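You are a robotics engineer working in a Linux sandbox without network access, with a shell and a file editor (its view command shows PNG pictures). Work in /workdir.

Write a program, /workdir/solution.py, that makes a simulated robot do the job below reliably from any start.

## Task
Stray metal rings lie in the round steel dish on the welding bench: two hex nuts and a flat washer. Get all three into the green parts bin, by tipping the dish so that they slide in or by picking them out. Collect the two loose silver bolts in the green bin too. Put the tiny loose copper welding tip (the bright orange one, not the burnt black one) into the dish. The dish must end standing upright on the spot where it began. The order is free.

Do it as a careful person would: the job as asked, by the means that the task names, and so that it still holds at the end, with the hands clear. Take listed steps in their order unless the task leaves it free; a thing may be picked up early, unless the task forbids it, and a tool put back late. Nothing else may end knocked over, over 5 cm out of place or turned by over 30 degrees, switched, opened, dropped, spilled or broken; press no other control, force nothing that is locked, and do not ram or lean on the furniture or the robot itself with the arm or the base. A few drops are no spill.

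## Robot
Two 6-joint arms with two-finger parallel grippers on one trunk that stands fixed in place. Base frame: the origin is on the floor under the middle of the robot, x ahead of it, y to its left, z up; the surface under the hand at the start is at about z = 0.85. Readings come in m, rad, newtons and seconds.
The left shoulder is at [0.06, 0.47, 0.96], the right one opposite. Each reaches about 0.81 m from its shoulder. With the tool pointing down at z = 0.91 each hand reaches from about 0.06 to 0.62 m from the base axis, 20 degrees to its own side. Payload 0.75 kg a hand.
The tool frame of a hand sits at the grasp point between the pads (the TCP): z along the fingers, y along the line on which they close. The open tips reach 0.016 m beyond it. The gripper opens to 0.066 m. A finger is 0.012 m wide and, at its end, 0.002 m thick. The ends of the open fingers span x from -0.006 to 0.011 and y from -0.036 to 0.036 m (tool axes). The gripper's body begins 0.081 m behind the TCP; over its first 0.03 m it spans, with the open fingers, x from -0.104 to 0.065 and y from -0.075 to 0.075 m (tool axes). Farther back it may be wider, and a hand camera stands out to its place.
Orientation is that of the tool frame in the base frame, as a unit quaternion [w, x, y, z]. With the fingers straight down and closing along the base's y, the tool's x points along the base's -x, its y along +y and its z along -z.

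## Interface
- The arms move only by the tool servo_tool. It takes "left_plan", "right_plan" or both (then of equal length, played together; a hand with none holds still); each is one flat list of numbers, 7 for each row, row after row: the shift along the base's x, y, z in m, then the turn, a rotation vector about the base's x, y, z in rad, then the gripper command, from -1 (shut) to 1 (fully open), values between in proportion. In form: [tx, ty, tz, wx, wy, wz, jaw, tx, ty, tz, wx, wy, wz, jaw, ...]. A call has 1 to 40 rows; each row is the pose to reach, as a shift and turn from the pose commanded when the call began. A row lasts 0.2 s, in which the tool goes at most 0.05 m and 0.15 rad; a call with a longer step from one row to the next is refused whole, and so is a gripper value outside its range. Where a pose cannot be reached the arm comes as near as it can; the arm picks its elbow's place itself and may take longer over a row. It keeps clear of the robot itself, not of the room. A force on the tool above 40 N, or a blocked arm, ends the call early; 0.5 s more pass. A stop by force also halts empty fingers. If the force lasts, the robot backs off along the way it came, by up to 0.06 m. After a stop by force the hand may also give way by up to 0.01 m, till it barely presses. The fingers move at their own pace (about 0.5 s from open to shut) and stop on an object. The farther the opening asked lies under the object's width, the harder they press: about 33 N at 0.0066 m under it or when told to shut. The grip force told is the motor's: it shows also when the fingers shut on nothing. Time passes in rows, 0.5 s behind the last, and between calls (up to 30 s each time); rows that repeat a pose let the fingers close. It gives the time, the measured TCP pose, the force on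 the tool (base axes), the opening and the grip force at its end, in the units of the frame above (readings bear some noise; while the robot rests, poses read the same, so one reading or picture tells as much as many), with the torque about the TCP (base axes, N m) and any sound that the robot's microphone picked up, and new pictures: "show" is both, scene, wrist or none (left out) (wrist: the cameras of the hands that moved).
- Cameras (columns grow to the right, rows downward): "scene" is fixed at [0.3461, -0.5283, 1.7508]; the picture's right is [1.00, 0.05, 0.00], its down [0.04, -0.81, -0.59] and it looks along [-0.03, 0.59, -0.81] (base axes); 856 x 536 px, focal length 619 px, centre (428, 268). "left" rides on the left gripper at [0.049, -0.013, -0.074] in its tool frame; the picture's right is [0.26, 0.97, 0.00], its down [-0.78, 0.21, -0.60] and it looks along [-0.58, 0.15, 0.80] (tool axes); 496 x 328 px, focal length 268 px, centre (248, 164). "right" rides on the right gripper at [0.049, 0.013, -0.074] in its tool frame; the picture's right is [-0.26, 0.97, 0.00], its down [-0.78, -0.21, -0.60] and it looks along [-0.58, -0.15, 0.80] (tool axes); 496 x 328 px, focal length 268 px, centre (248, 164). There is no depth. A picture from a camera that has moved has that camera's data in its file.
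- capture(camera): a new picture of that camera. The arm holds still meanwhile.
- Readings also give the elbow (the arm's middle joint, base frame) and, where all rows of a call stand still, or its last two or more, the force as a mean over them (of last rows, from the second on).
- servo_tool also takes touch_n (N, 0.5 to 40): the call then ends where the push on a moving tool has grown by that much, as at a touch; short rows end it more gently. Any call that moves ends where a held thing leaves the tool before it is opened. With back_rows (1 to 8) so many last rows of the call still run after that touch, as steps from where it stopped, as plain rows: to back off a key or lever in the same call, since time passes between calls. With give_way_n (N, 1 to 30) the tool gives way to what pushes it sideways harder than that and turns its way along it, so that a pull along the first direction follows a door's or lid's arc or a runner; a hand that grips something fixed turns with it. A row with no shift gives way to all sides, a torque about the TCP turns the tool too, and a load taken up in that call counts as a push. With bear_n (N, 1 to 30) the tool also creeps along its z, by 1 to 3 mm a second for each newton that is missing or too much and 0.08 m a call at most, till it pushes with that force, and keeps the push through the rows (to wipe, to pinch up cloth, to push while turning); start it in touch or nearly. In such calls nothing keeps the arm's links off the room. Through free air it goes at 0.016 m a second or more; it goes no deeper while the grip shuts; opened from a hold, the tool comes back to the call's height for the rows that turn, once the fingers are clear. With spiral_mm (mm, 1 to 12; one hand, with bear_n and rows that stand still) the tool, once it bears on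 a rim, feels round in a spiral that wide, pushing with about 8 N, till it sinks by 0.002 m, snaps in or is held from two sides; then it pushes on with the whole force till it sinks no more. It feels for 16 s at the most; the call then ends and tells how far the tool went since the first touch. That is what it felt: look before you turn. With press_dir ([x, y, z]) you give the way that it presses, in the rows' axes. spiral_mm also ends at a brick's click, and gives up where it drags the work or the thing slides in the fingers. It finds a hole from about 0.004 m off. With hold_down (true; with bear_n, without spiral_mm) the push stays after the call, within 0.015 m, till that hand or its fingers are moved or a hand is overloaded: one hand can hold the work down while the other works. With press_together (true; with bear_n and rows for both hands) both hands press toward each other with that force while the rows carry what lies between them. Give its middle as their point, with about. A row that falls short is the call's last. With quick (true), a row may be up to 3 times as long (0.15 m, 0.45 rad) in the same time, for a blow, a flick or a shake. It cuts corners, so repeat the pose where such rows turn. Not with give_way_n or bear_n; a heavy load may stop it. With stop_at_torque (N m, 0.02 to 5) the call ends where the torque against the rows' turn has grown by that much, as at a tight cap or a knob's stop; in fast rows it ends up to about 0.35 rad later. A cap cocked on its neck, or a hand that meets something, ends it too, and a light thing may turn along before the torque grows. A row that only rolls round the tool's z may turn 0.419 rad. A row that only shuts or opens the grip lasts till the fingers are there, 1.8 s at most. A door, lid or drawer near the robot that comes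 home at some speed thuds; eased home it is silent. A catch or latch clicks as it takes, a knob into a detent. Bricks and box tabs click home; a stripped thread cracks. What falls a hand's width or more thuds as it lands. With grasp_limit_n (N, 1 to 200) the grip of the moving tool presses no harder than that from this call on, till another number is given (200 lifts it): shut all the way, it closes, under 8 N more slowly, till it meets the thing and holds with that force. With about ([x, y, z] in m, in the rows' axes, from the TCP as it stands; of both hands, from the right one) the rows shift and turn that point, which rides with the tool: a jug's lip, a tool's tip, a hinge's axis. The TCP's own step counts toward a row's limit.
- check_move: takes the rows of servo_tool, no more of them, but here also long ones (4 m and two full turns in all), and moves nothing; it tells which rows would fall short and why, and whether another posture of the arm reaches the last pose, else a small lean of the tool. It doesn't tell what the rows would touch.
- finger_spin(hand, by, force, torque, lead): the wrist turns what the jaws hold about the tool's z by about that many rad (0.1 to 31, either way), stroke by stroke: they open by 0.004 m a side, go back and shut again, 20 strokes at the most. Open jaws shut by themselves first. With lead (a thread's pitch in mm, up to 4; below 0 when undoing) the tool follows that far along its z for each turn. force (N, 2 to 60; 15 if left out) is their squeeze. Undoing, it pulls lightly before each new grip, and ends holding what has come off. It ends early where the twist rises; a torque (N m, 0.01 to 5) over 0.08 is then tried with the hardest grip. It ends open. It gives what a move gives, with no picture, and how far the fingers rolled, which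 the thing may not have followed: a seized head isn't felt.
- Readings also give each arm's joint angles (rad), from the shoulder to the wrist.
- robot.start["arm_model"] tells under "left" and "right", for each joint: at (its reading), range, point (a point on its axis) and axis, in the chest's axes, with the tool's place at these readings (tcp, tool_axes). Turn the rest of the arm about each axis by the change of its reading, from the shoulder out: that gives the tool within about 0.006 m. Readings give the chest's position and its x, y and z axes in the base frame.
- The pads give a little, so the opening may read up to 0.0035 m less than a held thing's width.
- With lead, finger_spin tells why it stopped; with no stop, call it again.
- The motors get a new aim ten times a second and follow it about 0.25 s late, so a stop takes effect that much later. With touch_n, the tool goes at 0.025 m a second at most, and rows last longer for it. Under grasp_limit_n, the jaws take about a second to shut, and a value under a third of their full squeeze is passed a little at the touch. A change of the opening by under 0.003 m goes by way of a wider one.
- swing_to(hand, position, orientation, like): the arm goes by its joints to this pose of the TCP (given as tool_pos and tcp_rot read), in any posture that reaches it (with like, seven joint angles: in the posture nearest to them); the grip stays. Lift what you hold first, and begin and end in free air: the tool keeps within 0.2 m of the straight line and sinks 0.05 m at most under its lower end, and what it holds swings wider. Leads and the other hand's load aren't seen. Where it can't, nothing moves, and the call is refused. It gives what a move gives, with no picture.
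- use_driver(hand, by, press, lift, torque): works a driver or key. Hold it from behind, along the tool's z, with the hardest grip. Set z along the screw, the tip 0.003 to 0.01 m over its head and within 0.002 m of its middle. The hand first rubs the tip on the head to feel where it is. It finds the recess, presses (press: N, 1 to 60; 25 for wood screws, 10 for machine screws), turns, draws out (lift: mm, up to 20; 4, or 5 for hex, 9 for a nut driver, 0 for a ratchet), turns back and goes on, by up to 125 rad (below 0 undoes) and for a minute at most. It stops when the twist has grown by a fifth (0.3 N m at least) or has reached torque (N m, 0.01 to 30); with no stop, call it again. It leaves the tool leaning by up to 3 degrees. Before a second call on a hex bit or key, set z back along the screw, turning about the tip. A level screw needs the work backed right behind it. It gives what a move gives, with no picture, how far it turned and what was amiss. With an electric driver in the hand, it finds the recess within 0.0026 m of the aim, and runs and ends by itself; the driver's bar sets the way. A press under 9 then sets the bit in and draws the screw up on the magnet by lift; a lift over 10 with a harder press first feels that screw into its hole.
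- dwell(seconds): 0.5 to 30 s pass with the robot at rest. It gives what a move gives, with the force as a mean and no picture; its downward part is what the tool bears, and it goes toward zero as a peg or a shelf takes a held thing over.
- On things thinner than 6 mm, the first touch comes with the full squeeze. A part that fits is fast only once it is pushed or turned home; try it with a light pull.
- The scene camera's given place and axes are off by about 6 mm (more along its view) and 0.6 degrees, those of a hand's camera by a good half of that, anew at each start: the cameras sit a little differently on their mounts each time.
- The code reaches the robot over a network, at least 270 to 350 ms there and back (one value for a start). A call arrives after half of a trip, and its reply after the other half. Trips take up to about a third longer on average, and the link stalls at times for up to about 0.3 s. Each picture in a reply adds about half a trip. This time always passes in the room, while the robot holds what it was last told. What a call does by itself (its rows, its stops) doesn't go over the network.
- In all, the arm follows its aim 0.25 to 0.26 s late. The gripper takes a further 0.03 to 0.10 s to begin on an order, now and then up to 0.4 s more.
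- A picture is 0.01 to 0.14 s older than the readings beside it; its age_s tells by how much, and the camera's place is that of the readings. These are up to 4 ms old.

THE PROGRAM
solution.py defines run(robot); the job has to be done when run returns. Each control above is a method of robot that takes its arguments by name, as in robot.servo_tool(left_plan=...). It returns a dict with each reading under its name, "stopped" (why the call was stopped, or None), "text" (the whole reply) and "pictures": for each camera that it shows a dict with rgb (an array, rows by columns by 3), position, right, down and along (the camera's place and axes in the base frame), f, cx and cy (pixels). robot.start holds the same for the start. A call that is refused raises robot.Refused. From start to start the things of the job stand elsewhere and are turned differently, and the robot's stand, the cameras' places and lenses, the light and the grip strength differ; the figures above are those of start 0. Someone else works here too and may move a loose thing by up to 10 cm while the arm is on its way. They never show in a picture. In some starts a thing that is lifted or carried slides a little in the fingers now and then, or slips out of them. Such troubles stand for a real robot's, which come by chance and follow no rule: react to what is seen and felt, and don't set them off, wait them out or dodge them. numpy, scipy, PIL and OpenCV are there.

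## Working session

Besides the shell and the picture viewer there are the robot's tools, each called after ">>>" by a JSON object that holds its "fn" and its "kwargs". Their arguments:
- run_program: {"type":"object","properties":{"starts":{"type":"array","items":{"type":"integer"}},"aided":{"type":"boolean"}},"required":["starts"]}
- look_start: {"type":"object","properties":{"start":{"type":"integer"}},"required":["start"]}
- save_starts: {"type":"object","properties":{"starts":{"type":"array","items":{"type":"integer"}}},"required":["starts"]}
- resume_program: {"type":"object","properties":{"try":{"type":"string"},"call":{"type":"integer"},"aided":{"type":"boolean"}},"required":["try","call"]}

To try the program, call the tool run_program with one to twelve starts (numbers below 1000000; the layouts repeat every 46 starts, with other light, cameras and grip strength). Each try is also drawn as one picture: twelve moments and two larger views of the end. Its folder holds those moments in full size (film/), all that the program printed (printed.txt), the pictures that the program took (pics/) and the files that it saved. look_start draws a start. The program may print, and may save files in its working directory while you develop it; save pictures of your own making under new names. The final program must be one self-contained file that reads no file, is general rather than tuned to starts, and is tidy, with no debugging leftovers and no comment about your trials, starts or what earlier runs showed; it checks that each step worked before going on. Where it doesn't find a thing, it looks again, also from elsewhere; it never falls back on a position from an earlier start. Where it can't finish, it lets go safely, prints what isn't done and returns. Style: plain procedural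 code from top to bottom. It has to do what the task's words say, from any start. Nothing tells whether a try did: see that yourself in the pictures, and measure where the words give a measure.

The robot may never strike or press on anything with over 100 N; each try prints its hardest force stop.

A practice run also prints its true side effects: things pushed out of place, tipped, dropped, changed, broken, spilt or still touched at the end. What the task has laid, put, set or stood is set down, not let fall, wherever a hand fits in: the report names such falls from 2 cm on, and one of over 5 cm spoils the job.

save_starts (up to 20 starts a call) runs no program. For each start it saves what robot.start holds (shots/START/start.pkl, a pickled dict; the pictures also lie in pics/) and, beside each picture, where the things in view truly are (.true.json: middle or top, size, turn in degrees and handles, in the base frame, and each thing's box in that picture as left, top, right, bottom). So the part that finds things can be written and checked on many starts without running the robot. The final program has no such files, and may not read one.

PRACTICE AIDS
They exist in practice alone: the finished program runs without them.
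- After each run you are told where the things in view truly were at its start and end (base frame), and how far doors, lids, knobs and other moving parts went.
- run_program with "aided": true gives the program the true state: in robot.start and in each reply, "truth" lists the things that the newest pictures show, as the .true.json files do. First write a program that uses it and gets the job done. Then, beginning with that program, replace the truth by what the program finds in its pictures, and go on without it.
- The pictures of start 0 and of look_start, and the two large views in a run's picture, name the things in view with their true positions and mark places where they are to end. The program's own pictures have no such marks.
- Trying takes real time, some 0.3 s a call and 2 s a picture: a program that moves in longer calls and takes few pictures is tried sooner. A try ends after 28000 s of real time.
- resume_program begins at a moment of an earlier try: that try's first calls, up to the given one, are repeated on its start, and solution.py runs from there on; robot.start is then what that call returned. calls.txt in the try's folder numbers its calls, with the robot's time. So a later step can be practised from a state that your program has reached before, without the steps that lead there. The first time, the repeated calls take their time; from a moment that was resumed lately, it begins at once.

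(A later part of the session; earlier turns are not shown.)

```bash
cd /workdir && wc -l src/*.py && cat src/p1.py && cat src/p4.py
```

```text
  171 src/p1.py
  256 src/p2.py
  158 src/p3.py
  258 src/p4.py
  171 src/p5.py
  303 src/p6.py
 1317 total
"""Pick the rings and bolts into the green bin, then put the copper tip into the steel dish.

Each arm first calibrates its joints and its camera against the bin and its own fingertips.
Every thing is then found, measured from close up, pinched on the surface and set down low.
Lengths are in metres, angles in radians, and poses are true poses in the base frame.
"""
from contextlib import suppress
from itertools import product
from types import SimpleNamespace as Record

import cv2
import numpy as np
from scipy import ndimage
from scipy.optimize import least_squares, lsq_linear
from scipy.spatial.transform import Rotation

BENCH = 0.85
AREA = np.array([[0.16, -0.68], [0.80, 0.68]])  # corners of the bench area within reach
FRONT = 0.52  # depth of the bench's front part; the torch and the welding work lie behind it
FREE = np.array([[0.0, -0.75], [0.82, 0.58]])  # corners of the area that is taken to be free of tall things
SWEEP = np.array(list(product((0.35, 0.6), (0.0, 0.25, 0.5, -0.25, -0.5))))  # spots that cover the bench
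MAP_CORNER, MAP_SIZE = np.array([0.0, -0.8]), np.array([900, 1500])
UP = np.array([0.0, 0.0, 1.0])
DOWN = np.diag([-1.0, 1.0, -1.0])  # tool axes with the fingers straight down

# The bin, with x toward its low front: half sizes at the top and the foot, and heights.
BIN_TOP, BIN_FOOT, BIN_NOTCH, BIN_LIP = (0.118, 0.075), (0.115, 0.072), 0.063, 0.106
BIN_HEIGHT, BIN_FRONT, BIN_FLOOR = 0.123, 0.0665, 0.004
# The dish: radius and height of its rim and of its floor.
DISH_RIM, DISH_FLOOR = (0.072, 0.042), (0.060, 0.014)
DISH_PLAY = 0.025  # how far the dish may end from its spot
FLOORS = {"bench": 0.0, "bin": BIN_FLOOR, "dish": DISH_FLOOR[1]}

# The loose things: sizes, how many there are, where they belong, and the score from which a match is believed.
KINDS = {
    "washer": Record(long=0.024, wide=0.024, high=0.003, count=1, goal="bin", sure=0.45),
    "nut": Record(long=0.018, wide=0.018, high=0.008, count=2, goal="bin", sure=0.45),
    "bolt": Record(long=0.058, wide=0.010, high=0.014, count=2, goal="bin", sure=0.55),
    "tip": Record(long=0.028, wide=0.007, high=0.007, count=1, goal="dish", sure=0.5),
}
LIKELY = 0.7  # the share of that score which is enough where the thing is already expected
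# Ways to take them, best first: the opening, whether by the two ends, and how far askew the fingers may close.
PINCHES = {
    "washer": [(0.038, False, np.inf), (0.032, False, np.inf)],
    "nut": [(0.033, False, np.inf), (0.027, False, np.inf)],
    "bolt": [(0.038, False, 0.8), (0.024, False, 0.6), (0.066, True, 0.15)],
    "tip": [(0.034, False, 0.8), (0.02, False, 0.6), (0.038, True, 0.8)],
}
BOLT_HEAD = 0.019
RING_EDGES = {"washer": (0.0062, 0.0118), "nut": (0.0043, 0.0084)}  # radii of the hole and the outline
NEAR, FAR = 0.2, 0.33  # distances for a close look and for an overview

OPEN, RELEASE_PLAY, STAND_OFF = 0.066, 0.012, 0.06
FINGERTIPS = np.array([0.003, 0.0, 0.016])  # between the fingers' ends, in the tool frame
HAND_BOXES = [  # opposite corners in the tool frame
    [(-0.032, -0.075, -0.099), (0.032, 0.075, -0.076)],  # crossbar
    [(0.036, -0.024, -0.092), (0.065, 0.024, -0.069)],  # camera
    [(-0.108, -0.024, -0.143), (-0.085, 0.024, -0.100)],  # housing, outer part
    [(-0.085, -0.024, -0.143), (-0.055, 0.024, -0.108)],  # housing, inner part
    [(-0.055, -0.024, -0.140), (0.055, 0.024, -0.113)],  # brackets
    [(-0.032, -0.032, -0.220), (0.032, 0.032, -0.099)],  # motor and wrist
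]
SIGHT = np.array([-0.35, 0.0, 0.937])  # the line of sight of a hand camera that its fingers leave free
PARK = np.array([0.17, 0.0, 0.1])  # where an idle hand waits, from its shoulder
FAULT, RELAY_COST = 5.0, 0.25  # planning costs of an impossible pose and of changing hands
JOINT_RANGE = np.array([[-2.0, -1.0, 0.5, -1.9, 0.3, -2.9], [2.0, 1.17, 2.75, 1.9, 2.1, 2.9]])
# How far each joint's command must lead it, going down and going up; the shoulder's grows with the reach.
FRICTION_LEAD = np.array([[-3, -3, -14, -3, -4, -3], [3, 8, 1, 2, 3, 3]]) / 1000
SHOULDER_LEAD = (-0.083, -0.027)


class Setback(Exception):
    """A step did not work out."""


# ---------------------------------------------------------------- geometry

def turn(axis, angle):
    """The rotation about that axis, for one angle or for many."""
    skew = np.cross(np.eye(3), np.eye(3)["xyz".index(axis)])
    return np.eye(3) + np.multiply.outer(np.sin(angle), skew) + np.multiply.outer(1 - np.cos(angle), skew @ skew)


def rotation(vector):
    return Rotation.from_rotvec(vector).as_matrix()


def length(vector):
    return np.linalg.norm(vector, axis=-1)


def corners(low, high):
    return np.array(list(product(*zip(low, high))))


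def direction(heading):
    return np.stack([np.cos(heading), np.sin(heading)], axis=-1)


def changed(record, **fields):
    return Record(**{**vars(record), **fields})


# ---------------------------------------------------------------- arm model

def make_arm(start, name):
    model = start["arm_model"][name]
    points = np.array(model["point"])
    upper = points[3] - points[1]
    arm = Record(name=name, side=1 if name == "left" else -1,
                 shoulder=points[1] + start["chest position"], upper=length(upper),
                 fore=length(points[5] - points[3]), hand=length(model["tcp"] - points[5]),
                 crook=np.arccos(upper[2] / length(upper)) * np.sign(upper[0]) - model["at"][1],
                 offset=np.zeros(6), rising=np.zeros(6, int),
                 gap=OPEN, load=None, parked=False, mount=None, tried=[])
    arm.aim = read_joints(start, arm)
    return arm


def read_joints(reply, arm):
    mirror = np.array([-arm.side, 1, 1, -arm.side, 1, -arm.side])
    return np.delete(reply[arm.name + "_joint angles"], 2) * mirror


def elbow_place(arm, joints):
    return arm.shoulder + arm.upper * turn("z", joints[..., 0]) @ turn("y", joints[..., 1] + arm.crook) @ UP


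def forward(arm, joints):
    """TCP position and tool axes for one set of joint angles or for many."""
    waist, shoulder, elbow, twist, bend, roll = joints.T
    fore = turn("z", waist) @ turn("y", shoulder + elbow)
    axes = fore @ turn("z", twist) @ turn("y", bend) @ turn("z", roll)
    return elbow_place(arm, joints) + (arm.fore * fore + arm.hand * axes) @ UP, axes


def inverse(arm, position, axes):
    """Elbow-up joint angles for one pose or for many; a pose out of reach is pulled in."""
    wrist = position - arm.hand * axes[..., 2] - arm.shoulder
    span = np.minimum(length(wrist), arm.upper + arm.fore - 0.02)
    waist = np.arctan2(wrist[..., 1], wrist[..., 0])
    slope = np.arccos(wrist[..., 2] / length(wrist))
    above, below = (np.arccos(np.clip((a * a + span * span - b * b) / (2 * a * span), -1, 1))
                    for a, b in ((arm.upper, arm.fore), (arm.fore, arm.upper)))
    rest = np.swapaxes(turn("z", waist) @ turn("y", slope + below), -1, -2) @ axes
    return np.stack([waist, slope - above - arm.crook, above + below + arm.crook,
                     np.arctan2(rest[..., 1, 2], rest[..., 0, 2]),
                     np.arccos(np.clip(rest[..., 2, 2], -1, 1)),
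                     np.arctan2(rest[..., 2, 1], -rest[..., 2, 0])], axis=-1)


def true_joints(job, arm):
    return read_joints(job.reply, arm) + arm.offset


def tool_pose(job, arm):
    return forward(arm, true_joints(job, arm))


def finger_gap(job, arm):
    return job.reply[arm.name + "_finger_gap"]


def finger_hulls(gap):
    """The corners of both fingers in the tool frame."""
    end = corners((-0.003, 0, 0.016), (0.009, 0.003, 0.016))
    root = corners((-0.027, 0, -0.053), (0.027, 0.027, -0.053))
    finger = np.vstack([end[::2], root[::2]]) + [0, gap / 2, 0]
    return [finger, finger * [1, -1, 1]]


# ---------------------------------------------------------------- planning

def spine(thing):
    """The two ends of the thing's middle line, a bolt's head first."""
    size = KINDS[thing.kind]
    return thing.at + np.outer([-0.5, 0.5], (size.long - size.wide) * direction(thing.heading))


def map_cells(points):
    cells = ((np.asarray(points)[..., :2] - MAP_CORNER) * 1000).astype(np.int32)
    return np.clip(cells, 0, MAP_SIZE - 1)


def obstacles(job):
    """All that is known to stand on the bench, as lines with a height and a width."""
    strokes = []
    if job.bin is not None:
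        walls = from_bin(job.bin, bin_walls())
        strokes += [(BIN_FLOOR, 2 * BIN_FOOT[1], from_bin(job.bin, [(-0.04, 0, 0), (0.04, 0, 0)]))]
        strokes += [(wall[2, 2] - BENCH + 0.003, 0.014, wall[2:]) for wall in walls[:4]]
        strokes += [(BIN_HEIGHT + 0.003, 0.014, wall[1:3]) for wall in walls[5:]]
        strokes += [(BIN_HEIGHT, 0.014, from_bin(job.bin, [(-BIN_LIP, y, 0) for y in (-BIN_NOTCH, BIN_NOTCH)]))]
    if job.dish is not None:
        rim = job.dish + (DISH_RIM[0] - 0.001) * direction(np.radians(np.arange(0, 360, 5)))
        strokes += [(DISH_FLOOR[1], 2 * DISH_RIM[0], [job.dish] * 2), (DISH_RIM[1] + 0.002, 0.014, rim)]
    for thing in job.things:
        size, floor = KINDS[thing.kind], FLOORS[thing.place]
        strokes += [(floor + size.high, size.wide + 0.002, spine(thing))]
        if thing.kind == "bolt":
            strokes += [(floor + BOLT_HEAD, BOLT_HEAD, spine(thing)[[0, 0]])]
    return sorted(strokes, key=lambda stroke: stroke[0])


def height_map(job, margins=(0.0, 0.004, 0.012)):
    """Height above the bench per square mm, in layers with these margins round things."""
    layers = np.full((len(margins), *MAP_SIZE[::-1]), BIN_HEIGHT, np.float32)
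    for layer, margin in zip(layers, margins):
        if job.bin is not None and job.dish is not None:
            cv2.rectangle(layer, *map_cells(FREE).tolist(), 0, -1)
        for height, width, line in obstacles(job):
            cv2.polylines(layer, [map_cells(line)], True, height, round(1000 * (width + 2 * margin)))
    return np.dstack(layers)


def hand_points(gap, load):
    """Points along all edges of the hand and of what it holds, in the tool frame."""
    hulls = finger_hulls(gap) + [corners(np.subtract(low, 0.003), np.add(high, 0.003)) for low, high in HAND_BOXES]
    hulls += [load.hull] if load else []
    edges = [(hull[i], hull[i + bit]) for hull in hulls for i in range(8) for bit in (1, 2, 4) if not i & bit]
    return np.unique(np.vstack([np.linspace(a, b, int(length(b - a) / 0.013) + 2) for a, b in edges]), axis=0)


def dipping(heights, spots):
    """For each set of spots, how deep it dips into each layer of the height map."""
    cells = map_cells(spots)
    return (heights[cells[..., 1], cells[..., 0]] + BENCH - spots[..., 2:]).max(axis=1)


def sinking(heights, arm, position, axes, points):
    """For each pose, how deep hand and forearm would dip into each layer of the height map."""
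    wrist, elbow = position - arm.hand * axes[..., 2], elbow_place(arm, inverse(arm, position, axes))
    return dipping(heights, np.concatenate([position[:, None] + points @ np.swapaxes(axes, 1, 2),
                                            np.linspace(wrist, elbow, 24, axis=1) - 0.04 * UP], axis=1))


def strain(joints):
    """How far the joints pass their range, or fold the hand's housing against the forearm."""
    bend, roll = joints[..., 4], joints[..., 5]
    folded = -0.885 * np.sin(bend) * np.cos(roll) - 0.466 * np.cos(bend) - 0.85
    return np.abs(joints - np.clip(joints, *JOINT_RANGE)).sum(axis=-1) + np.maximum(folded, 0)


def pose_cost(heights, arm, position, axes, points):
    """Under FAULT for a pose that can be reached, and left upward, without touching anything."""
    joints = inverse(arm, position, axes)
    fault = strain(joints) / 10 + length(forward(arm, joints)[0] - position)
    dip = sinking(heights, arm, position, axes, points)
    for lift in (0.06, 0.11, 0.16):
        raised = np.maximum(position, [-np.inf, -np.inf, BENCH + 0.02 + lift])
        above = inverse(arm, raised, axes)
        reached = forward(arm, above)[0]
        bent = (length(reached - raised) > 0.001) & (fault < 0.01)
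        dip[bent] = np.maximum(dip[bent], sinking(heights, arm, reached[bent], axes[bent], points))
        fault += strain(above) / 10
    fault += np.maximum(dip[:, 0] - 0.001, 0)
    tight = np.tanh(np.maximum(dip[:, 1:], 0) / 0.01) @ [0.15, 0.04]
    return FAULT * (fault > 1e-6) + 30 * fault + tight + 0.01 * joints[:, 3] ** 2 + 0.003 * joints[:, 5] ** 2


def search(cost, low, high, effort=1):
    """The values within these bounds of the least cost, by ever finer random trials, and that cost."""
    dice = np.random.default_rng(0)
    trials = dice.uniform(low, high, (1500 * effort, len(low)))
    costs = cost(trials)
    for kept, spread in zip(np.geomspace(60 * effort, 5, 5 * effort), np.geomspace(0.1, 0.01, 5 * effort)):
        best = np.argsort(costs)[:round(kept)]
        steps = dice.normal(size=(300, len(low))) * spread * np.minimum(np.subtract(high, low), 2)
        fresh = np.clip(dice.choice(trials[best], 300) + steps, low, high)
        trials, costs = np.vstack([trials[best], fresh]), np.r_[costs[best], cost(fresh)]
    return trials[costs.argmin()], costs.min()


def attitude(angles):
    """Tool axes from a yaw, a lean about the closing line and a tilt of that line."""
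    return turn("z", angles[..., 0]) @ turn("x", angles[..., 2]) @ turn("y", angles[..., 1]) @ DOWN


def staleness(arm, position, axes):
    """How much each pose is like those that the arm has tried since the last success."""
    joints = inverse(arm, position, axes)
    return sum(np.exp(-length((joints - other) * [2, 1, 1, 1.5, 1.5, 0.5])) for other in arm.tried)


def pinch_pose(thing, values, gap):
    """The pose with the fingers on the floor on both sides of the thing, from an attitude and a shift along it."""
    axes, spot = attitude(values), thing.at + values[..., 3:] * direction(thing.heading)
    ends = np.vstack([finger[:4] for finger in finger_hulls(gap)])
    middle = FINGERTIPS - np.multiply.outer(np.tanh(3 * axes[..., 2, 0]), [0.003, 0, 0])
    middle = (axes @ middle[..., None])[..., 0] - axes[..., 2] * KINDS[thing.kind].high / 2
    height = BENCH + FLOORS[thing.place] - (axes[..., 2, :] @ ends.T).min(axis=-1, keepdims=True)
    return np.concatenate([spot - middle[..., :2], height], axis=-1), axes


def pinch_cost(heights, arm, thing, values, gap):
    position, axes = pinch_pose(thing, values, gap)
    return np.maximum(*(pose_cost(heights, arm, position - back * axes[..., 2], axes, hand_points(gap, None))
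                        for back in (0, STAND_OFF)))


def plan_pinch(heights, arm, thing, opening, endwise, skew_limit):
    size = KINDS[thing.kind]
    sizes = np.array([size.wide, size.long, size.high] if endwise else [size.long, size.wide, size.high])
    tilt, shank = 0.6 * size.high / opening, sizes[0] - size.wide
    dislike = [0, 2 if thing.kind == "washer" else 0.4, 4, 1.3 / size.long ** 2]  # of yaw, lean, tilt and shift

    def cost(trials):
        position, axes = pinch_pose(thing, trials, opening)
        skew = np.arcsin(np.abs(axes[:, :2, 1] @ direction(thing.heading + endwise * np.pi / 2))) / skew_limit
        return (pinch_cost(heights, arm, thing, trials, opening) + trials ** 2 @ dislike
                + np.where(skew < 1, 0.2 * skew ** 2 + 0.3 * skew ** 4, FAULT + skew)
                + 0.1 * staleness(arm, position, axes))

    values, least = search(cost, [-np.pi, -1.0, -tilt, -0.15 * shank], [np.pi, 0.9, tilt, 0.35 * shank])
    position, axes = pinch_pose(thing, values, sizes[1])
    middle = np.r_[thing.at, BENCH + FLOORS[thing.place] + size.high / 2] - position
    hull = (middle + corners(-sizes / 2, sizes / 2) @ turn("z", values[0]).T) @ axes
    return Record(arm=arm, kind=thing.kind, values=values, opening=opening, span=sizes[1], hull=hull, cost=least)


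def plan_grasp(heights, arm, thing):
    """That arm's best grasp of the thing."""
    best = plan_pinch(heights, arm, thing, *PINCHES[thing.kind][0])
    for penalty, pinch in zip((0.25, 0.4), PINCHES[thing.kind][1:]):
        if best.cost > penalty + 0.1:
            grasp = plan_pinch(heights, arm, thing, *pinch)
            best = min(best, changed(grasp, cost=grasp.cost + penalty), key=lambda option: option.cost)
    return best


def plan_release(job, heights, grasp, place, taker=None):
    """The best pose to set the load down in that place; on the bench, where the taker can get it."""
    arm, points = grasp.arm, hand_points(grasp.span + RELEASE_PLAY, grasp)
    low, high = {"bin": (job.bin[:2] - 0.08, job.bin[:2] + 0.08), "dish": (job.dish - 0.025, job.dish + 0.025),
                 "bench": ((job.edge + 0.04 + KINDS[grasp.kind].long / 2, -0.3), (0.55, 0.3))}[place]
    most_fall, effort = (0.11, 3) if place == "bin" else (0.03, 1)

    def resting(trials):
        axes = attitude(trials)
        position = np.c_[trials[:, 3:], np.full(len(trials), BENCH)] - axes @ grasp.hull.mean(axis=0)
        lift = sinking(heights, arm, position, axes, points)[:, 0]
        return position + np.outer(lift, UP), axes, lift - FLOORS[place] - KINDS[grasp.kind].high / 2

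    def cost(trials):
        position, axes, fall = resting(trials)
        spots = trials[:, 3:]
        total = pose_cost(heights, arm, position, axes, points) + 0.1 * staleness(arm, position, axes)
        total += 8 * fall + 100 * fall ** 2 + FAULT * (fall > most_fall)
        if place == "bin":
            return total + 50 * np.maximum(bin_distance(job, spots) + 0.025, 0) + 0.1 * (1 + axes[:, 2, 2])
        if place == "dish":
            return total + 3 * length(spots - job.dish) + 0.1 * (1 + axes[:, 2, 2])
        others = [bin_distance(job, spots), length(spots - job.dish) - 0.03]
        others += [length(spots - thing.at) + 0.03 for thing in job.things]
        far = np.maximum(length(spots - (taker or arm).shoulder[:2]) - 0.52, 0)
        return total + 6 * np.maximum(0.1 - np.min(others, axis=0), 0) + 10 * far ** 2

    best, least = search(cost, np.r_[-np.pi, -0.9, -0.9, low], np.r_[np.pi, 0.8, 0.9, high], effort)
    position, axes, fall = resting(best[None])
    return Record(place=place, at=best[3:], position=position[0], axes=axes[0], fall=fall[0], cost=least, angles=best[:3])


def plan_transfer(job, thing):
    """The best grasp of the thing and where to take it: to its goal, or to the bench for a better grasp."""
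    heights, goal = height_map(job), KINDS[thing.kind].goal
    grasps = [plan_grasp(heights, arm, thing) for arm in job.arms if length(thing.at - arm.shoulder[:2]) < 0.82]
    grasps = [grasp for grasp in grasps if grasp.cost < FAULT]
    options, detour = [], RELAY_COST * 2 ** job.relays
    for grasp in grasps:
        release = plan_release(job, heights, grasp, goal)
        options.append((grasp.cost + release.cost + 0.03 * grasp.arm.parked, grasp, release))
    for grasp, taker in product(grasps, job.arms):
        if min(option[0] for option in options) > grasp.cost + detour:
            release = plan_release(job, heights, grasp, "bench", taker)
            onward = plan_grasp(heights, taker, laid(grasp, release))
            cost = grasp.cost + release.cost + onward.cost + plan_release(job, heights, onward, goal).cost
            options.append((cost + detour, grasp, release))
    options = [option for option in options if option[0] < FAULT]
    if not options:
        raise Setback(f"no hand can take the {thing.kind} from where it lies to the {goal}")
    return min(options, key=lambda option: option[0])[1:]


def laid(grasp, release):
    """The held thing as it will lie after the release."""
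    along = release.axes @ max(grasp.hull[[4, 2]] - grasp.hull[0], key=length)
    return Record(kind=grasp.kind, at=release.at, heading=np.arctan2(along[1], along[0]), place=release.place, score=1)


def plan_tow(job, arm):
    """The arm's best way to slide the dish home, with shut fingers against the inside of its wall."""
    way, points = (job.home - job.dish) / length(job.home - job.dish), hand_points(0, None)
    spots = job.dish + 0.03 * way, job.home + DISH_FLOOR[0] * way
    maps = [height_map(changed(job, dish=spot - 0.03 * way)) for spot in spots]

    def ends(axes):
        return [np.r_[spot, BENCH + 2 * DISH_FLOOR[1]] - axes @ FINGERTIPS for spot in spots]

    def cost(trials):
        axes = attitude(trials)
        costs = [pose_cost(heights, arm, end, axes, points) for heights, end in zip(maps, ends(axes))]
        return sum(costs) + trials ** 2 @ [0, 1, 1]

    best, least = search(cost, [-np.pi, -0.6, -0.4], [np.pi, 0.6, 0.4])
    return Record(arm=arm, ends=ends(attitude(best)), axes=attitude(best), cost=least)


def plan_view(heights, arm, point, distance):
    """The arm's best pose to show the point from about that far."""
    points = hand_points(OPEN, None)

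    def pose(trials):
        axes = attitude(trials)
        return point - axes @ arm.mount.origin - axes @ SIGHT * trials[..., 3:], axes

    def cost(trials):
        position, axes = pose(trials)
        sight = axes @ SIGHT
        total = pose_cost(heights, arm, position, axes, points)
        total += FAULT * (sinking(heights, arm, position, axes, points)[:, 2] > -0.025)
        total += (dipping(heights, point - np.linspace(0.03 * sight, 0.2 * sight, 20, axis=1)) > 0) @ [0.5, 0, 0.3]
        total += 2 * np.log(trials[:, 3] / distance) ** 2 + (np.arctan2(length(sight[:, :2]), -sight[:, 2]) - 0.45) ** 2
        total += 3 * np.maximum(0.2 - position[:, 0], 0) + 0.1 * (1 + axes[:, 2, 2])
        return total + 0.5 * staleness(arm, position, axes)

    best, least = search(cost, [-np.pi, -0.75, -0.6, 0.8 * distance], [np.pi, 0.75, 0.6, 2.5 * distance])
    return Record(arm=arm, pose=pose(best), cost=least + 0.03 * arm.parked)
```

```bash
cd /workdir && cat src/p5.py
```

```text
# ---------------------------------------------------------------- moving

def send(job, arm, aims, **options):
    """Command these joint aims in turn, in rows as long as the robot allows."""
    steps = [arm.aim]
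    for aim in aims:
        positions, axes = forward(arm, np.linspace(steps[-1], aim, 21))
        turns = Rotation.from_matrix(axes[1:] @ np.swapaxes(axes[:-1], 1, 2)).magnitude()
        rows = 20 * max(length(np.diff(positions, axis=0)).max() / 0.04, turns.max() / 0.14)
        steps += list(np.linspace(steps[-1], aim, int(rows) + 2)[1:])
    for first in range(1, len(steps), 21):
        part = np.array(steps[first:first + 21])
        position, axes = forward(arm, arm.aim)
        positions, all_axes = forward(arm, part)
        plan = np.c_[positions - position, Rotation.from_matrix(all_axes @ axes.T).as_rotvec(),
                     np.full(len(part), 2 * arm.gap / OPEN - 1)]
        try:
            job.reply = job.robot.servo_tool(**{arm.name + "_plan": plan.ravel().tolist()}, **options)
        except job.robot.Refused as refusal:
            raise Setback(f"a move was refused: {refusal}") from refusal
        arm.aim = part[-1]
        if job.reply["stopped"] or "out of reach" in job.reply["text"]:
            arm.aim = read_joints(job.reply, arm)
            raise Setback(job.reply["stopped"] or f"the {arm.name} arm fell short")


def move(job, arm, path):
    """Go through these joint angles, leading each joint by what weight and friction will take."""
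    aims = []
    for before, joints in zip([true_joints(job, arm), *path], path):
        arm.rising = np.where(np.abs(joints - before) > 0.003, joints > before, arm.rising)
        position, axes = forward(arm, joints)
        lead = FRICTION_LEAD[arm.rising, range(6)]
        lead[1] += SHOULDER_LEAD[arm.rising[1]] * length((position - 0.12 * axes[:, 2] - arm.shoulder)[:2])
        aims.append(joints - arm.offset + lead)
    send(job, arm, aims + aims[-1:])
    note('   move', arm.name, len(path), 'miss', ((tool_pose(job, arm)[0] - position)*1e3).round(1), 'lag', ((arm.aim - read_joints(job.reply, arm))*1e3).round(), arm.rising, job.reply[arm.name+'_wrist_force'], job.reply[arm.name+'_finger_gap']) #DEV
    if arm.load and not holding(job, arm):
        raise Setback(f"the {arm.load.kind} slipped out")
    if length(tool_pose(job, arm)[0] - position) > 0.025:
        raise Setback(f"the {arm.name} arm is held back")


def anchor(job, arm):
    """Command the present aim outright, since rows only shift it and a stop resets it."""
    position, axes = forward(arm, arm.aim)
    with suppress(job.robot.Refused):
        job.reply = job.robot.swing_to(hand=arm.name, position=position.tolist(),
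                                       orientation=np.roll(Rotation.from_matrix(axes).as_quat(), 1).tolist(),
                                       like=job.reply[arm.name + "_joint angles"])


def holding(job, arm):
    return finger_gap(job, arm) > 0.001


def grip(job, arm, gap):
    arm.gap = min(gap, OPEN)
    send(job, arm, [arm.aim] * 3)


def line(arm, start, end, axes):
    """Joint angles along a straight way, the last at its end."""
    positions = np.linspace(start, end, int(length(end - start) / 0.02) + 2)[1:]
    return np.clip(inverse(arm, positions, axes), *(JOINT_RANGE + [[-0.03], [0.03]]))


def creep(job, arm, shift):
    """Shift the tool a little without turning shoulder or elbow back, where friction would swallow it."""
    positions, axes = forward(arm, true_joints(job, arm) + 0.001 * np.eye(7, 6, -1))
    turns = Rotation.from_matrix(axes[1:] @ axes[0].T).as_rotvec()
    effects = np.c_[positions[1:] - positions[0], 0.05 * turns].T / 0.001
    bias = (2 * arm.rising - 1) * [0, 0.08, 0.08, 0, 0, 0]
    step = lsq_linear(effects, np.r_[shift, 0, 0, 0], (bias - 0.08, bias + 0.08), method="bvls").x
    send(job, arm, [arm.aim + step] * 2)


def touch_down(job, arm, position, axes, depth, firmness):
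    """Feel down to the pose, or up to that much deeper; keep that share of the push; return the height over it."""
    move(job, arm, line(arm, position + 0.031 * UP, position + 0.01 * UP, axes))
    miss, pressed, free_aim = tool_pose(job, arm)[0] - position, 0, arm.aim
    for _ in range(16):
        step, before = np.clip(miss[2] / 2, 0.002, 0.006), miss
        creep(job, arm, np.r_[-miss[:2] * (pressed == 0), -step])
        miss = tool_pose(job, arm)[0] - position
        shortfall = miss[2] - before[2] + step
        pressed, free_aim = (pressed + shortfall, free_aim) if shortfall > 0.4 * step else (0, arm.aim)
        enough = np.interp(job.reply[arm.name + "_wrist_force"][2], [4, 8, 12, 25], [0.009, 0.004, 0.0025, -0.006])
        note('   creep', (miss*1e3).round(1), round(pressed*1e3, 1), job.reply[arm.name+'_wrist_force']) #DEV
        if miss[2] < -depth or pressed > max(enough + np.clip(2 * miss[2], 0, 0.007), 0.001):
            break
    note('TOUCH', depth, (miss*1e3).round(1), round(pressed*1e3, 1), 'rot', np.degrees(Rotation.from_matrix(axes.T @ tool_pose(job, arm)[1]).as_rotvec()).round(1)) #DEV
    send(job, arm, [free_aim + firmness * (arm.aim - free_aim)])
    return miss[2]


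def cross(job, arm, position, axes, gap):
    """Rise clear of everything, even if it has been shifted, cross to over the pose, and return the way down."""
    heights, points = height_map(job, [0.11]), hand_points(gap, arm.load)
    start, start_axes = tool_pose(job, arm)
    for top in BENCH + np.arange(0.06, 0.33, 0.015):
        up = line(arm, start, np.maximum(start, [-1, -1, top]), start_axes)
        down = line(arm, position, np.maximum(position, [-1, -1, top]), axes)[::-1]
        across = forward(arm, np.linspace(up[-1], down[0], 60))
        if sinking(heights, arm, *across, points).max() < -0.018:
            break
    arm.parked = False
    note('travel', arm.name, position.round(3), 'top', round(top, 3), 't', job.reply['time']) #DEV
    if top > start[2]:
        move(job, arm, up)
    anchor(job, arm)
    arm.gap = gap
    move(job, arm, down[:1])
    return [*down[1:], inverse(arm, position, axes)] if top > position[2] else []


def make_way(job, arm=None):
    """Park every arm but this one."""
    for other in job.arms:
        if other is not arm and not other.parked:
            cross(job, other, other.shoulder + PARK, DOWN, other.gap)
            other.parked = True


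def reach(job, arm, position, axes, gap):
    """Bring the hand to the pose from above."""
    make_way(job, arm)
    arm.tried.append(inverse(arm, position, axes))
    way_down = cross(job, arm, position, axes, gap)
    if way_down:
        check_bin(job)
        anchor(job, arm)
        move(job, arm, way_down)


def look(job, arm=None):
    """A new view from that hand, or from the scene camera."""
    if arm:
        send(job, arm, [arm.aim], show="wrist")
    else:
        job.reply = {**job.reply, **job.robot.capture(camera="scene")}
    return current_view(job, arm)


def check_bin(job):
    """If the bin's outline is no longer where it was, find the bin anew and break off."""
    if job.bin is None:
        return
    view = look(job)
    misses = np.abs(sample(green_distance(view), project(view, from_bin(job.bin, bin_outline(view, job.bin)))))
    note('BINCHECK', len(misses), (misses > 6).sum()) #DEV
    if (misses > 6).sum() > 8 + len(misses) / 4:
        found = find_bin(look_at(job))
        job.bin = job.bin if found is None else found
        raise Setback("the bin has been moved")


def look_at(job, spot=None, distance=NEAR, height=0.01, arms=None):
    """A new view of that spot from the hand that sees it best; with no spot, from the scene camera."""
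    if spot is None:
        make_way(job)
        return look(job)
    heights, point = height_map(job), np.r_[spot, BENCH + height]
    plan = min((plan_view(heights, arm, point, distance) for arm in arms or job.arms), key=lambda each: each.cost)
    note('VIEW', plan.arm.name, spot, distance, round(plan.cost, 2)) #DEV
    if plan.cost >= FAULT:
        raise Setback("no hand can look there")
    reach(job, plan.arm, *plan.pose, OPEN)
    return look(job, plan.arm)
```

```bash
cd /workdir && cat src/p6.py
```

```text
# ---------------------------------------------------------------- keeping track of things

def same(thing, other):
    return thing.kind == other.kind and apart(thing, other) < 0.013


def without(job, thing):
    return changed(job, things=[other for other in job.things if not same(other, thing)])


def at_goal(thing):
    return thing.place == KINDS[thing.kind].goal


def astray(things, kind):
    """Those things of that kind that are not at their goal, the surest first."""
    return sorted((thing for thing in things if thing.kind == kind and not at_goal(thing)),
                  key=lambda thing: -thing.score)


def notice(job, view):
    """Bring the places of dish, bin and loose things up to date, and return the things in view."""
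    dish = find_dish(view)
    if dish is not None and (0 if view.arm else 0.02) < length(dish - job.dish) < 0.12:
        job.dish = dish
    pose = None if view.arm else find_bin(view)
    if pose is not None and length(pose[:2] - job.bin[:2]) > 0.01:
        job.bin = pose
    walls = height_map(changed(job, things=[]))
    seen = [thing for thing in find_things(job, view, walls)
            if thing.score > KINDS[thing.kind].sure or any(same(thing, old) for old in job.things)]

    def outdated(old):
        plain = length(middle_of(old) - view.origin) < 1.3 * NEAR and in_sight(view, walls, middle_of(old))
        return any(same(thing, old) for thing in seen) or (plain and not at_goal(old))

    job.things = seen + [old for old in job.things if not outdated(old)]
    note('SEEN', view.arm and view.arm.name, 'dish', dish, '; '.join(f"{t.kind} {t.place} {t.at.round(3)} {t.score:.2f}" for t in seen)) #DEV
    return seen


def survey(job, spot=None, distance=NEAR):
    """The things that a look at that spot shows; none if the look fails."""
    try:
        return notice(job, look_at(job, spot, distance))
    except Setback as setback:
        print("No view:", setback); note('SETBACK', setback)
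        return []


def find_vessel(job, finder, name):
    """Look from the scene camera, then from the hands, until the finder sees the bin or the dish."""
    for spot in (None, None, *SWEEP):
        with suppress(Setback):
            found = finder(look_at(job, spot, FAR, BIN_HEIGHT))
            if found is not None:
                return found
    raise Setback(f"the {name} is nowhere to be seen")


def calibrate(job, tolerance):
    """Find bin, dish and bench, and by the bin the errors of the scene camera and of all joint readings."""
    job.bin = find_vessel(job, find_bin, "green bin")
    job.dish = find_vessel(job, find_dish, "dish")
    views = [look_at(job, job.bin[:2], FAR, BIN_HEIGHT / 2, [arm]) for arm in job.arms for _ in range(4)]
    scene = look_at(job)
    fits = [fit_calibration(job, [scene, *views], job.bin + [0, 0, flip]) for flip in (0, np.pi)]
    miss, values = min(fits, key=lambda fit: fit[0])
    note('calib', [round(float(f[0]), 2) for f in fits], values[:3], np.degrees(values[9:]).round(1)) #DEV
    if miss > tolerance:
        raise Setback("the views of the bin do not agree")
    job.bin, job.scene_error, job.arms[0].offset, job.arms[1].offset = np.split(values, [3, 9, 15])
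    views = [located(scene, job.scene_error)] + [located(view, view.arm.offset) for view in views]
    job.edge = find_bench_edge(views)
    note('EDGE', job.edge) #DEV
    for view in views:
        notice(job, view)
    survey(job, job.dish)
    began = find_dish(located(job.first_view, job.scene_error))
    job.home = began if began is not None and 0.03 < length(began - job.dish) < 0.12 else job.dish


def hunt(job, kind, spots, distance):
    """Inspect what seems to be astray, and these spots while any is missing, until a hand sees one."""
    spots = list(spots)
    for _ in range(len(spots) + 8):
        leads = astray(job.things, kind)
        if not leads and (job.placed[kind] >= KINDS[kind].count or not spots):
            break
        spot = leads[0].at if leads else spots.pop(0)
        for thing in astray(survey(job, spot, NEAR if leads else distance), kind):
            if length(thing.at - spot) < 0.06:
                return thing
        if leads:
            job.things = without(job, leads[0]).things
    return None


def recount(job, kind):
    """Look into the goal for things of that kind that have got lost on the way there."""
    for _ in range(3):
        if job.placed[kind] < KINDS[kind].count and job.trails[kind]:
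            seen = survey(job, job.dish if KINDS[kind].goal == "dish" else job.bin[:2])
            count = sum(thing.kind == kind and at_goal(thing) and thing.score > KINDS[kind].sure for thing in seen)
            job.placed[kind] = max(job.placed[kind], count)


def locate(job, kind):
    """A fresh close measure of a thing of that kind that is not at its goal, or None."""
    likely = job.trails[kind][:3] + [job.dish] * 2 * (kind in RING_EDGES)
    round_bin = from_bin(job.bin, corners((-0.13, -0.11, 0), (0.13, 0.11, 0))[::2])[:, :2]
    thing = hunt(job, kind, likely * 2, NEAR) or hunt(job, kind, round_bin, 1.3 * NEAR)
    if thing is None:
        recount(job, kind)
    return thing or hunt(job, kind, SWEEP, 1.3 * NEAR)


# ---------------------------------------------------------------- the job

def take_aim(job, thing, grasp, floor_error=0.0):
    """Measure the thing anew from where the hand is, and tell whether it was seen."""
    view = look(job, grasp.arm)
    known, seen = job.things, astray(notice(job, changed(view, origin=view.origin - floor_error * UP)), thing.kind)
    matches = [new for new in seen if apart(new, thing) < 0.02]
    if matches:
        thing.at, thing.seen_by = min(matches, key=lambda new: apart(new, thing)).at, grasp.arm
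    elif any(not any(same(new, old) for old in known) for new in seen):
        raise Setback(f"the {thing.kind} has been moved")
    return bool(matches)


def close_in(job, thing, grasp, found_twice):
    """Bring the open fingers near the thing, confirm its place, and tell whether the grasp still suits it."""
    arm, (position, axes) = grasp.arm, pinch_pose(thing, grasp.values, grasp.opening)
    reach(job, arm, position - STAND_OFF * axes[:, 2], axes, grasp.opening)
    for closer in (True, False):
        seen = take_aim(job, thing, grasp)
        if pinch_cost(height_map(without(job, thing)), arm, thing, grasp.values[None], grasp.opening)[0] > FAULT + 0.5:
            note('SETBACK', 'regrasp') #DEV
            return False
        if closer:
            position, _ = pinch_pose(thing, grasp.values, grasp.opening)
            move(job, arm, line(arm, tool_pose(job, arm)[0], position - STAND_OFF / 2 * axes[:, 2], axes))
    if not (seen or (found_twice and thing.seen_by is arm)):
        raise Setback(f"the {thing.kind} is not seen where it was")
    return True


def let_go(job, arm, play=RELEASE_PLAY):
    """Open the fingers by that much; if they catch in a ring's hole, draw them out of it and open again."""
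    arm.load, gap = None, finger_gap(job, arm) + max(play, RELEASE_PLAY)
    for _ in range(4):
        with suppress(Setback):
            grip(job, arm, gap)
            if finger_gap(job, arm) > RELEASE_PLAY - 0.001:
                break
            note('SETBACK', 'caught', finger_gap(job, arm)) #DEV
            grip(job, arm, 0)
            position, axes = tool_pose(job, arm)
            move(job, arm, line(arm, position, position + 0.01 * UP, axes))


def pick(job, thing, grasp):
    """Set the fingers down, once more if the thing is not seen between them, and pinch it."""
    arm, (position, axes) = grasp.arm, pinch_pose(thing, grasp.values, grasp.opening)
    for _ in range(3):
        height = touch_down(job, arm, position, axes, 0.012, 0.9 if thing.kind == "washer" else 0.4)
        if height > 0.008:
            raise Setback(f"the fingers do not get down to the {thing.kind}")
        _b = thing.at #DEV
        _s = take_aim(job, thing, grasp, min(height + 0.001, 0.001))
        position, _ = pinch_pose(thing, grasp.values, grasp.opening)
        aside = (position - tool_pose(job, arm)[0]) @ np.cross(axes[:, 1], UP)
        note('AIM', thing.kind, _s, np.degrees(grasp.values[1]).round(), round(height*1e3, 1), round(aside*1e3, 1), ((thing.at-_b)*1e3).round(1)) #DEV
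        if abs(aside) < 0.12 * max(KINDS[thing.kind].long, 0.025):
            break
    for _ in range(3):
        with suppress(Setback):
            grip(job, arm, 0)
            break
    note('GAP', thing.kind, finger_gap(job, arm)) #DEV
    if not KINDS[thing.kind].wide - 0.004 < finger_gap(job, arm) < grasp.span + 0.003:
        let_go(job, arm, grasp.opening - finger_gap(job, arm))
        raise Setback(f"the fingers missed the {thing.kind}")
    arm.load = grasp


def put(job, arm, release):
    """Carry the load to the release and let it go there."""
    if release.cost >= FAULT:
        raise Setback(f"this hand finds no room to set the {arm.load.kind} down")
    reach(job, arm, release.position + 0.03 * UP, release.axes, 0)
    if touch_down(job, arm, release.position, release.axes, 0, 0) > 0.012:
        raise Setback(f"the {arm.load.kind} cannot be set down in the {release.place}")
    thing = laid(arm.load, release)
    job.things.append(thing)
    job.placed[thing.kind] += at_goal(thing)
    job.relays = 0 if at_goal(thing) else job.relays + 1
    let_go(job, arm)


def transfer(job, thing):
    """Take the thing to its goal, or a stage toward it; leave a trail where it may have got lost."""
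    trails = job.trails[thing.kind]
    found_twice = any(length(thing.at - earlier) < 0.008 for earlier in trails)
    trails.insert(0, thing.at)
    try:
        for _ in range(3):
            grasp, release = plan_transfer(without(job, thing), thing)
            note('PLAN', thing.kind, thing.at, grasp.arm.name, np.degrees(grasp.values[:3]).round(), round(grasp.values[3], 3), grasp.opening, round(grasp.cost, 2), release.place, release.at, np.degrees(release.angles).round(), round(release.fall, 3), round(release.cost, 2)) #DEV
            if close_in(job, thing, grasp, found_twice):
                break
        else:
            raise Setback(f"no grasp suits the {thing.kind}")
        pick(job, thing, grasp)
    finally:
        job.things = without(job, thing).things
    for place in (None, KINDS[thing.kind].goal, "bench", "bench"):
        try:
            put(job, grasp.arm, plan_release(job, height_map(job), grasp, place) if place else release)
            trails.pop(0)
            return
        except Setback as setback:
            print("Carrying was broken off:", setback); note('SETBACK', setback)
            if not holding(job, grasp.arm):
                break
    trails[0] = tool_pose(job, grasp.arm)[0][:2]
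    let_go(job, grasp.arm)


def clear(job, kind):
    """Bring all things of that kind to their goal; tell whether any was tackled."""
    tackled, placed = False, None
    for _ in range(10):
        if placed != job.placed[kind]:
            placed = job.placed[kind]
            for arm in job.arms:
                arm.tried.clear()
        thing = locate(job, kind)
        if thing is None:
            break
        tackled = True
        try:
            transfer(job, thing)
            survey(job)
        except Setback as setback:
            print("Trying again:", setback); note('SETBACK', setback)
    return tackled


def restore_dish(job):
    """If the dish has been shifted, slide it back to where it began."""
    for _ in range(3):
        if length(job.dish - job.home) < DISH_PLAY or bin_distance(job, job.home) < DISH_RIM[0]:
            break
        tow = min((plan_tow(job, arm) for arm in job.arms), key=lambda each: each.cost)
        note('TOW', tow.arm.name, job.dish, job.home, round(tow.cost, 2)) #DEV
        if tow.cost < FAULT:
            with suppress(Setback):
                reach(job, tow.arm, tow.ends[0], tow.axes, 0)
                move(job, tow.arm, line(tow.arm, *tow.ends, tow.axes))
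        survey(job, job.home)
    note('HOME', job.home, job.dish) #DEV
    if length(job.dish - job.home) > DISH_PLAY:
        print("Not done: the dish no longer stands where it began.")


def work(job):
    for tolerance in (1.3, 1.7, 2.5):
        with suppress(Setback):
            calibrate(job, tolerance)
            break
    else:
        raise Setback("the bin and the dish could not be measured")
    for _ in range(3):
        if not any([clear(job, kind) for kind in KINDS]):
            break
        survey(job, job.bin[:2])
        job.placed["tip"], job.trails["tip"] = 0, job.trails["tip"] + [job.dish]
        recount(job, "tip")
    restore_dish(job)
    make_way(job)


def run(robot):
    start = robot.start
    job = Record(robot=robot, reply=start, arms=[make_arm(start, name) for name in ("left", "right")],
                 gains={name: white_balance(picture) for name, picture in start["pictures"].items()},
                 scene_error=np.zeros(6), bin=None, dish=None, home=None, edge=None, things=[], relays=0,
                 placed=dict.fromkeys(KINDS, 0), trails={kind: [] for kind in KINDS})
    _JOB.append(job) #DEV
    job.first_view = current_view(job, None)
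    for arm in job.arms:
        arm.mount = fit_mount(arm, start)
    try:
        work(job)
    except Setback as setback:
        print("Stopped:", setback)
        with suppress(Setback):
            make_way(job)
    for kind, size in KINDS.items():
        if job.placed[kind] < size.count:
            print(f"Not done: {size.count - job.placed[kind]} {kind} not known to be in the {size.goal}.")
```

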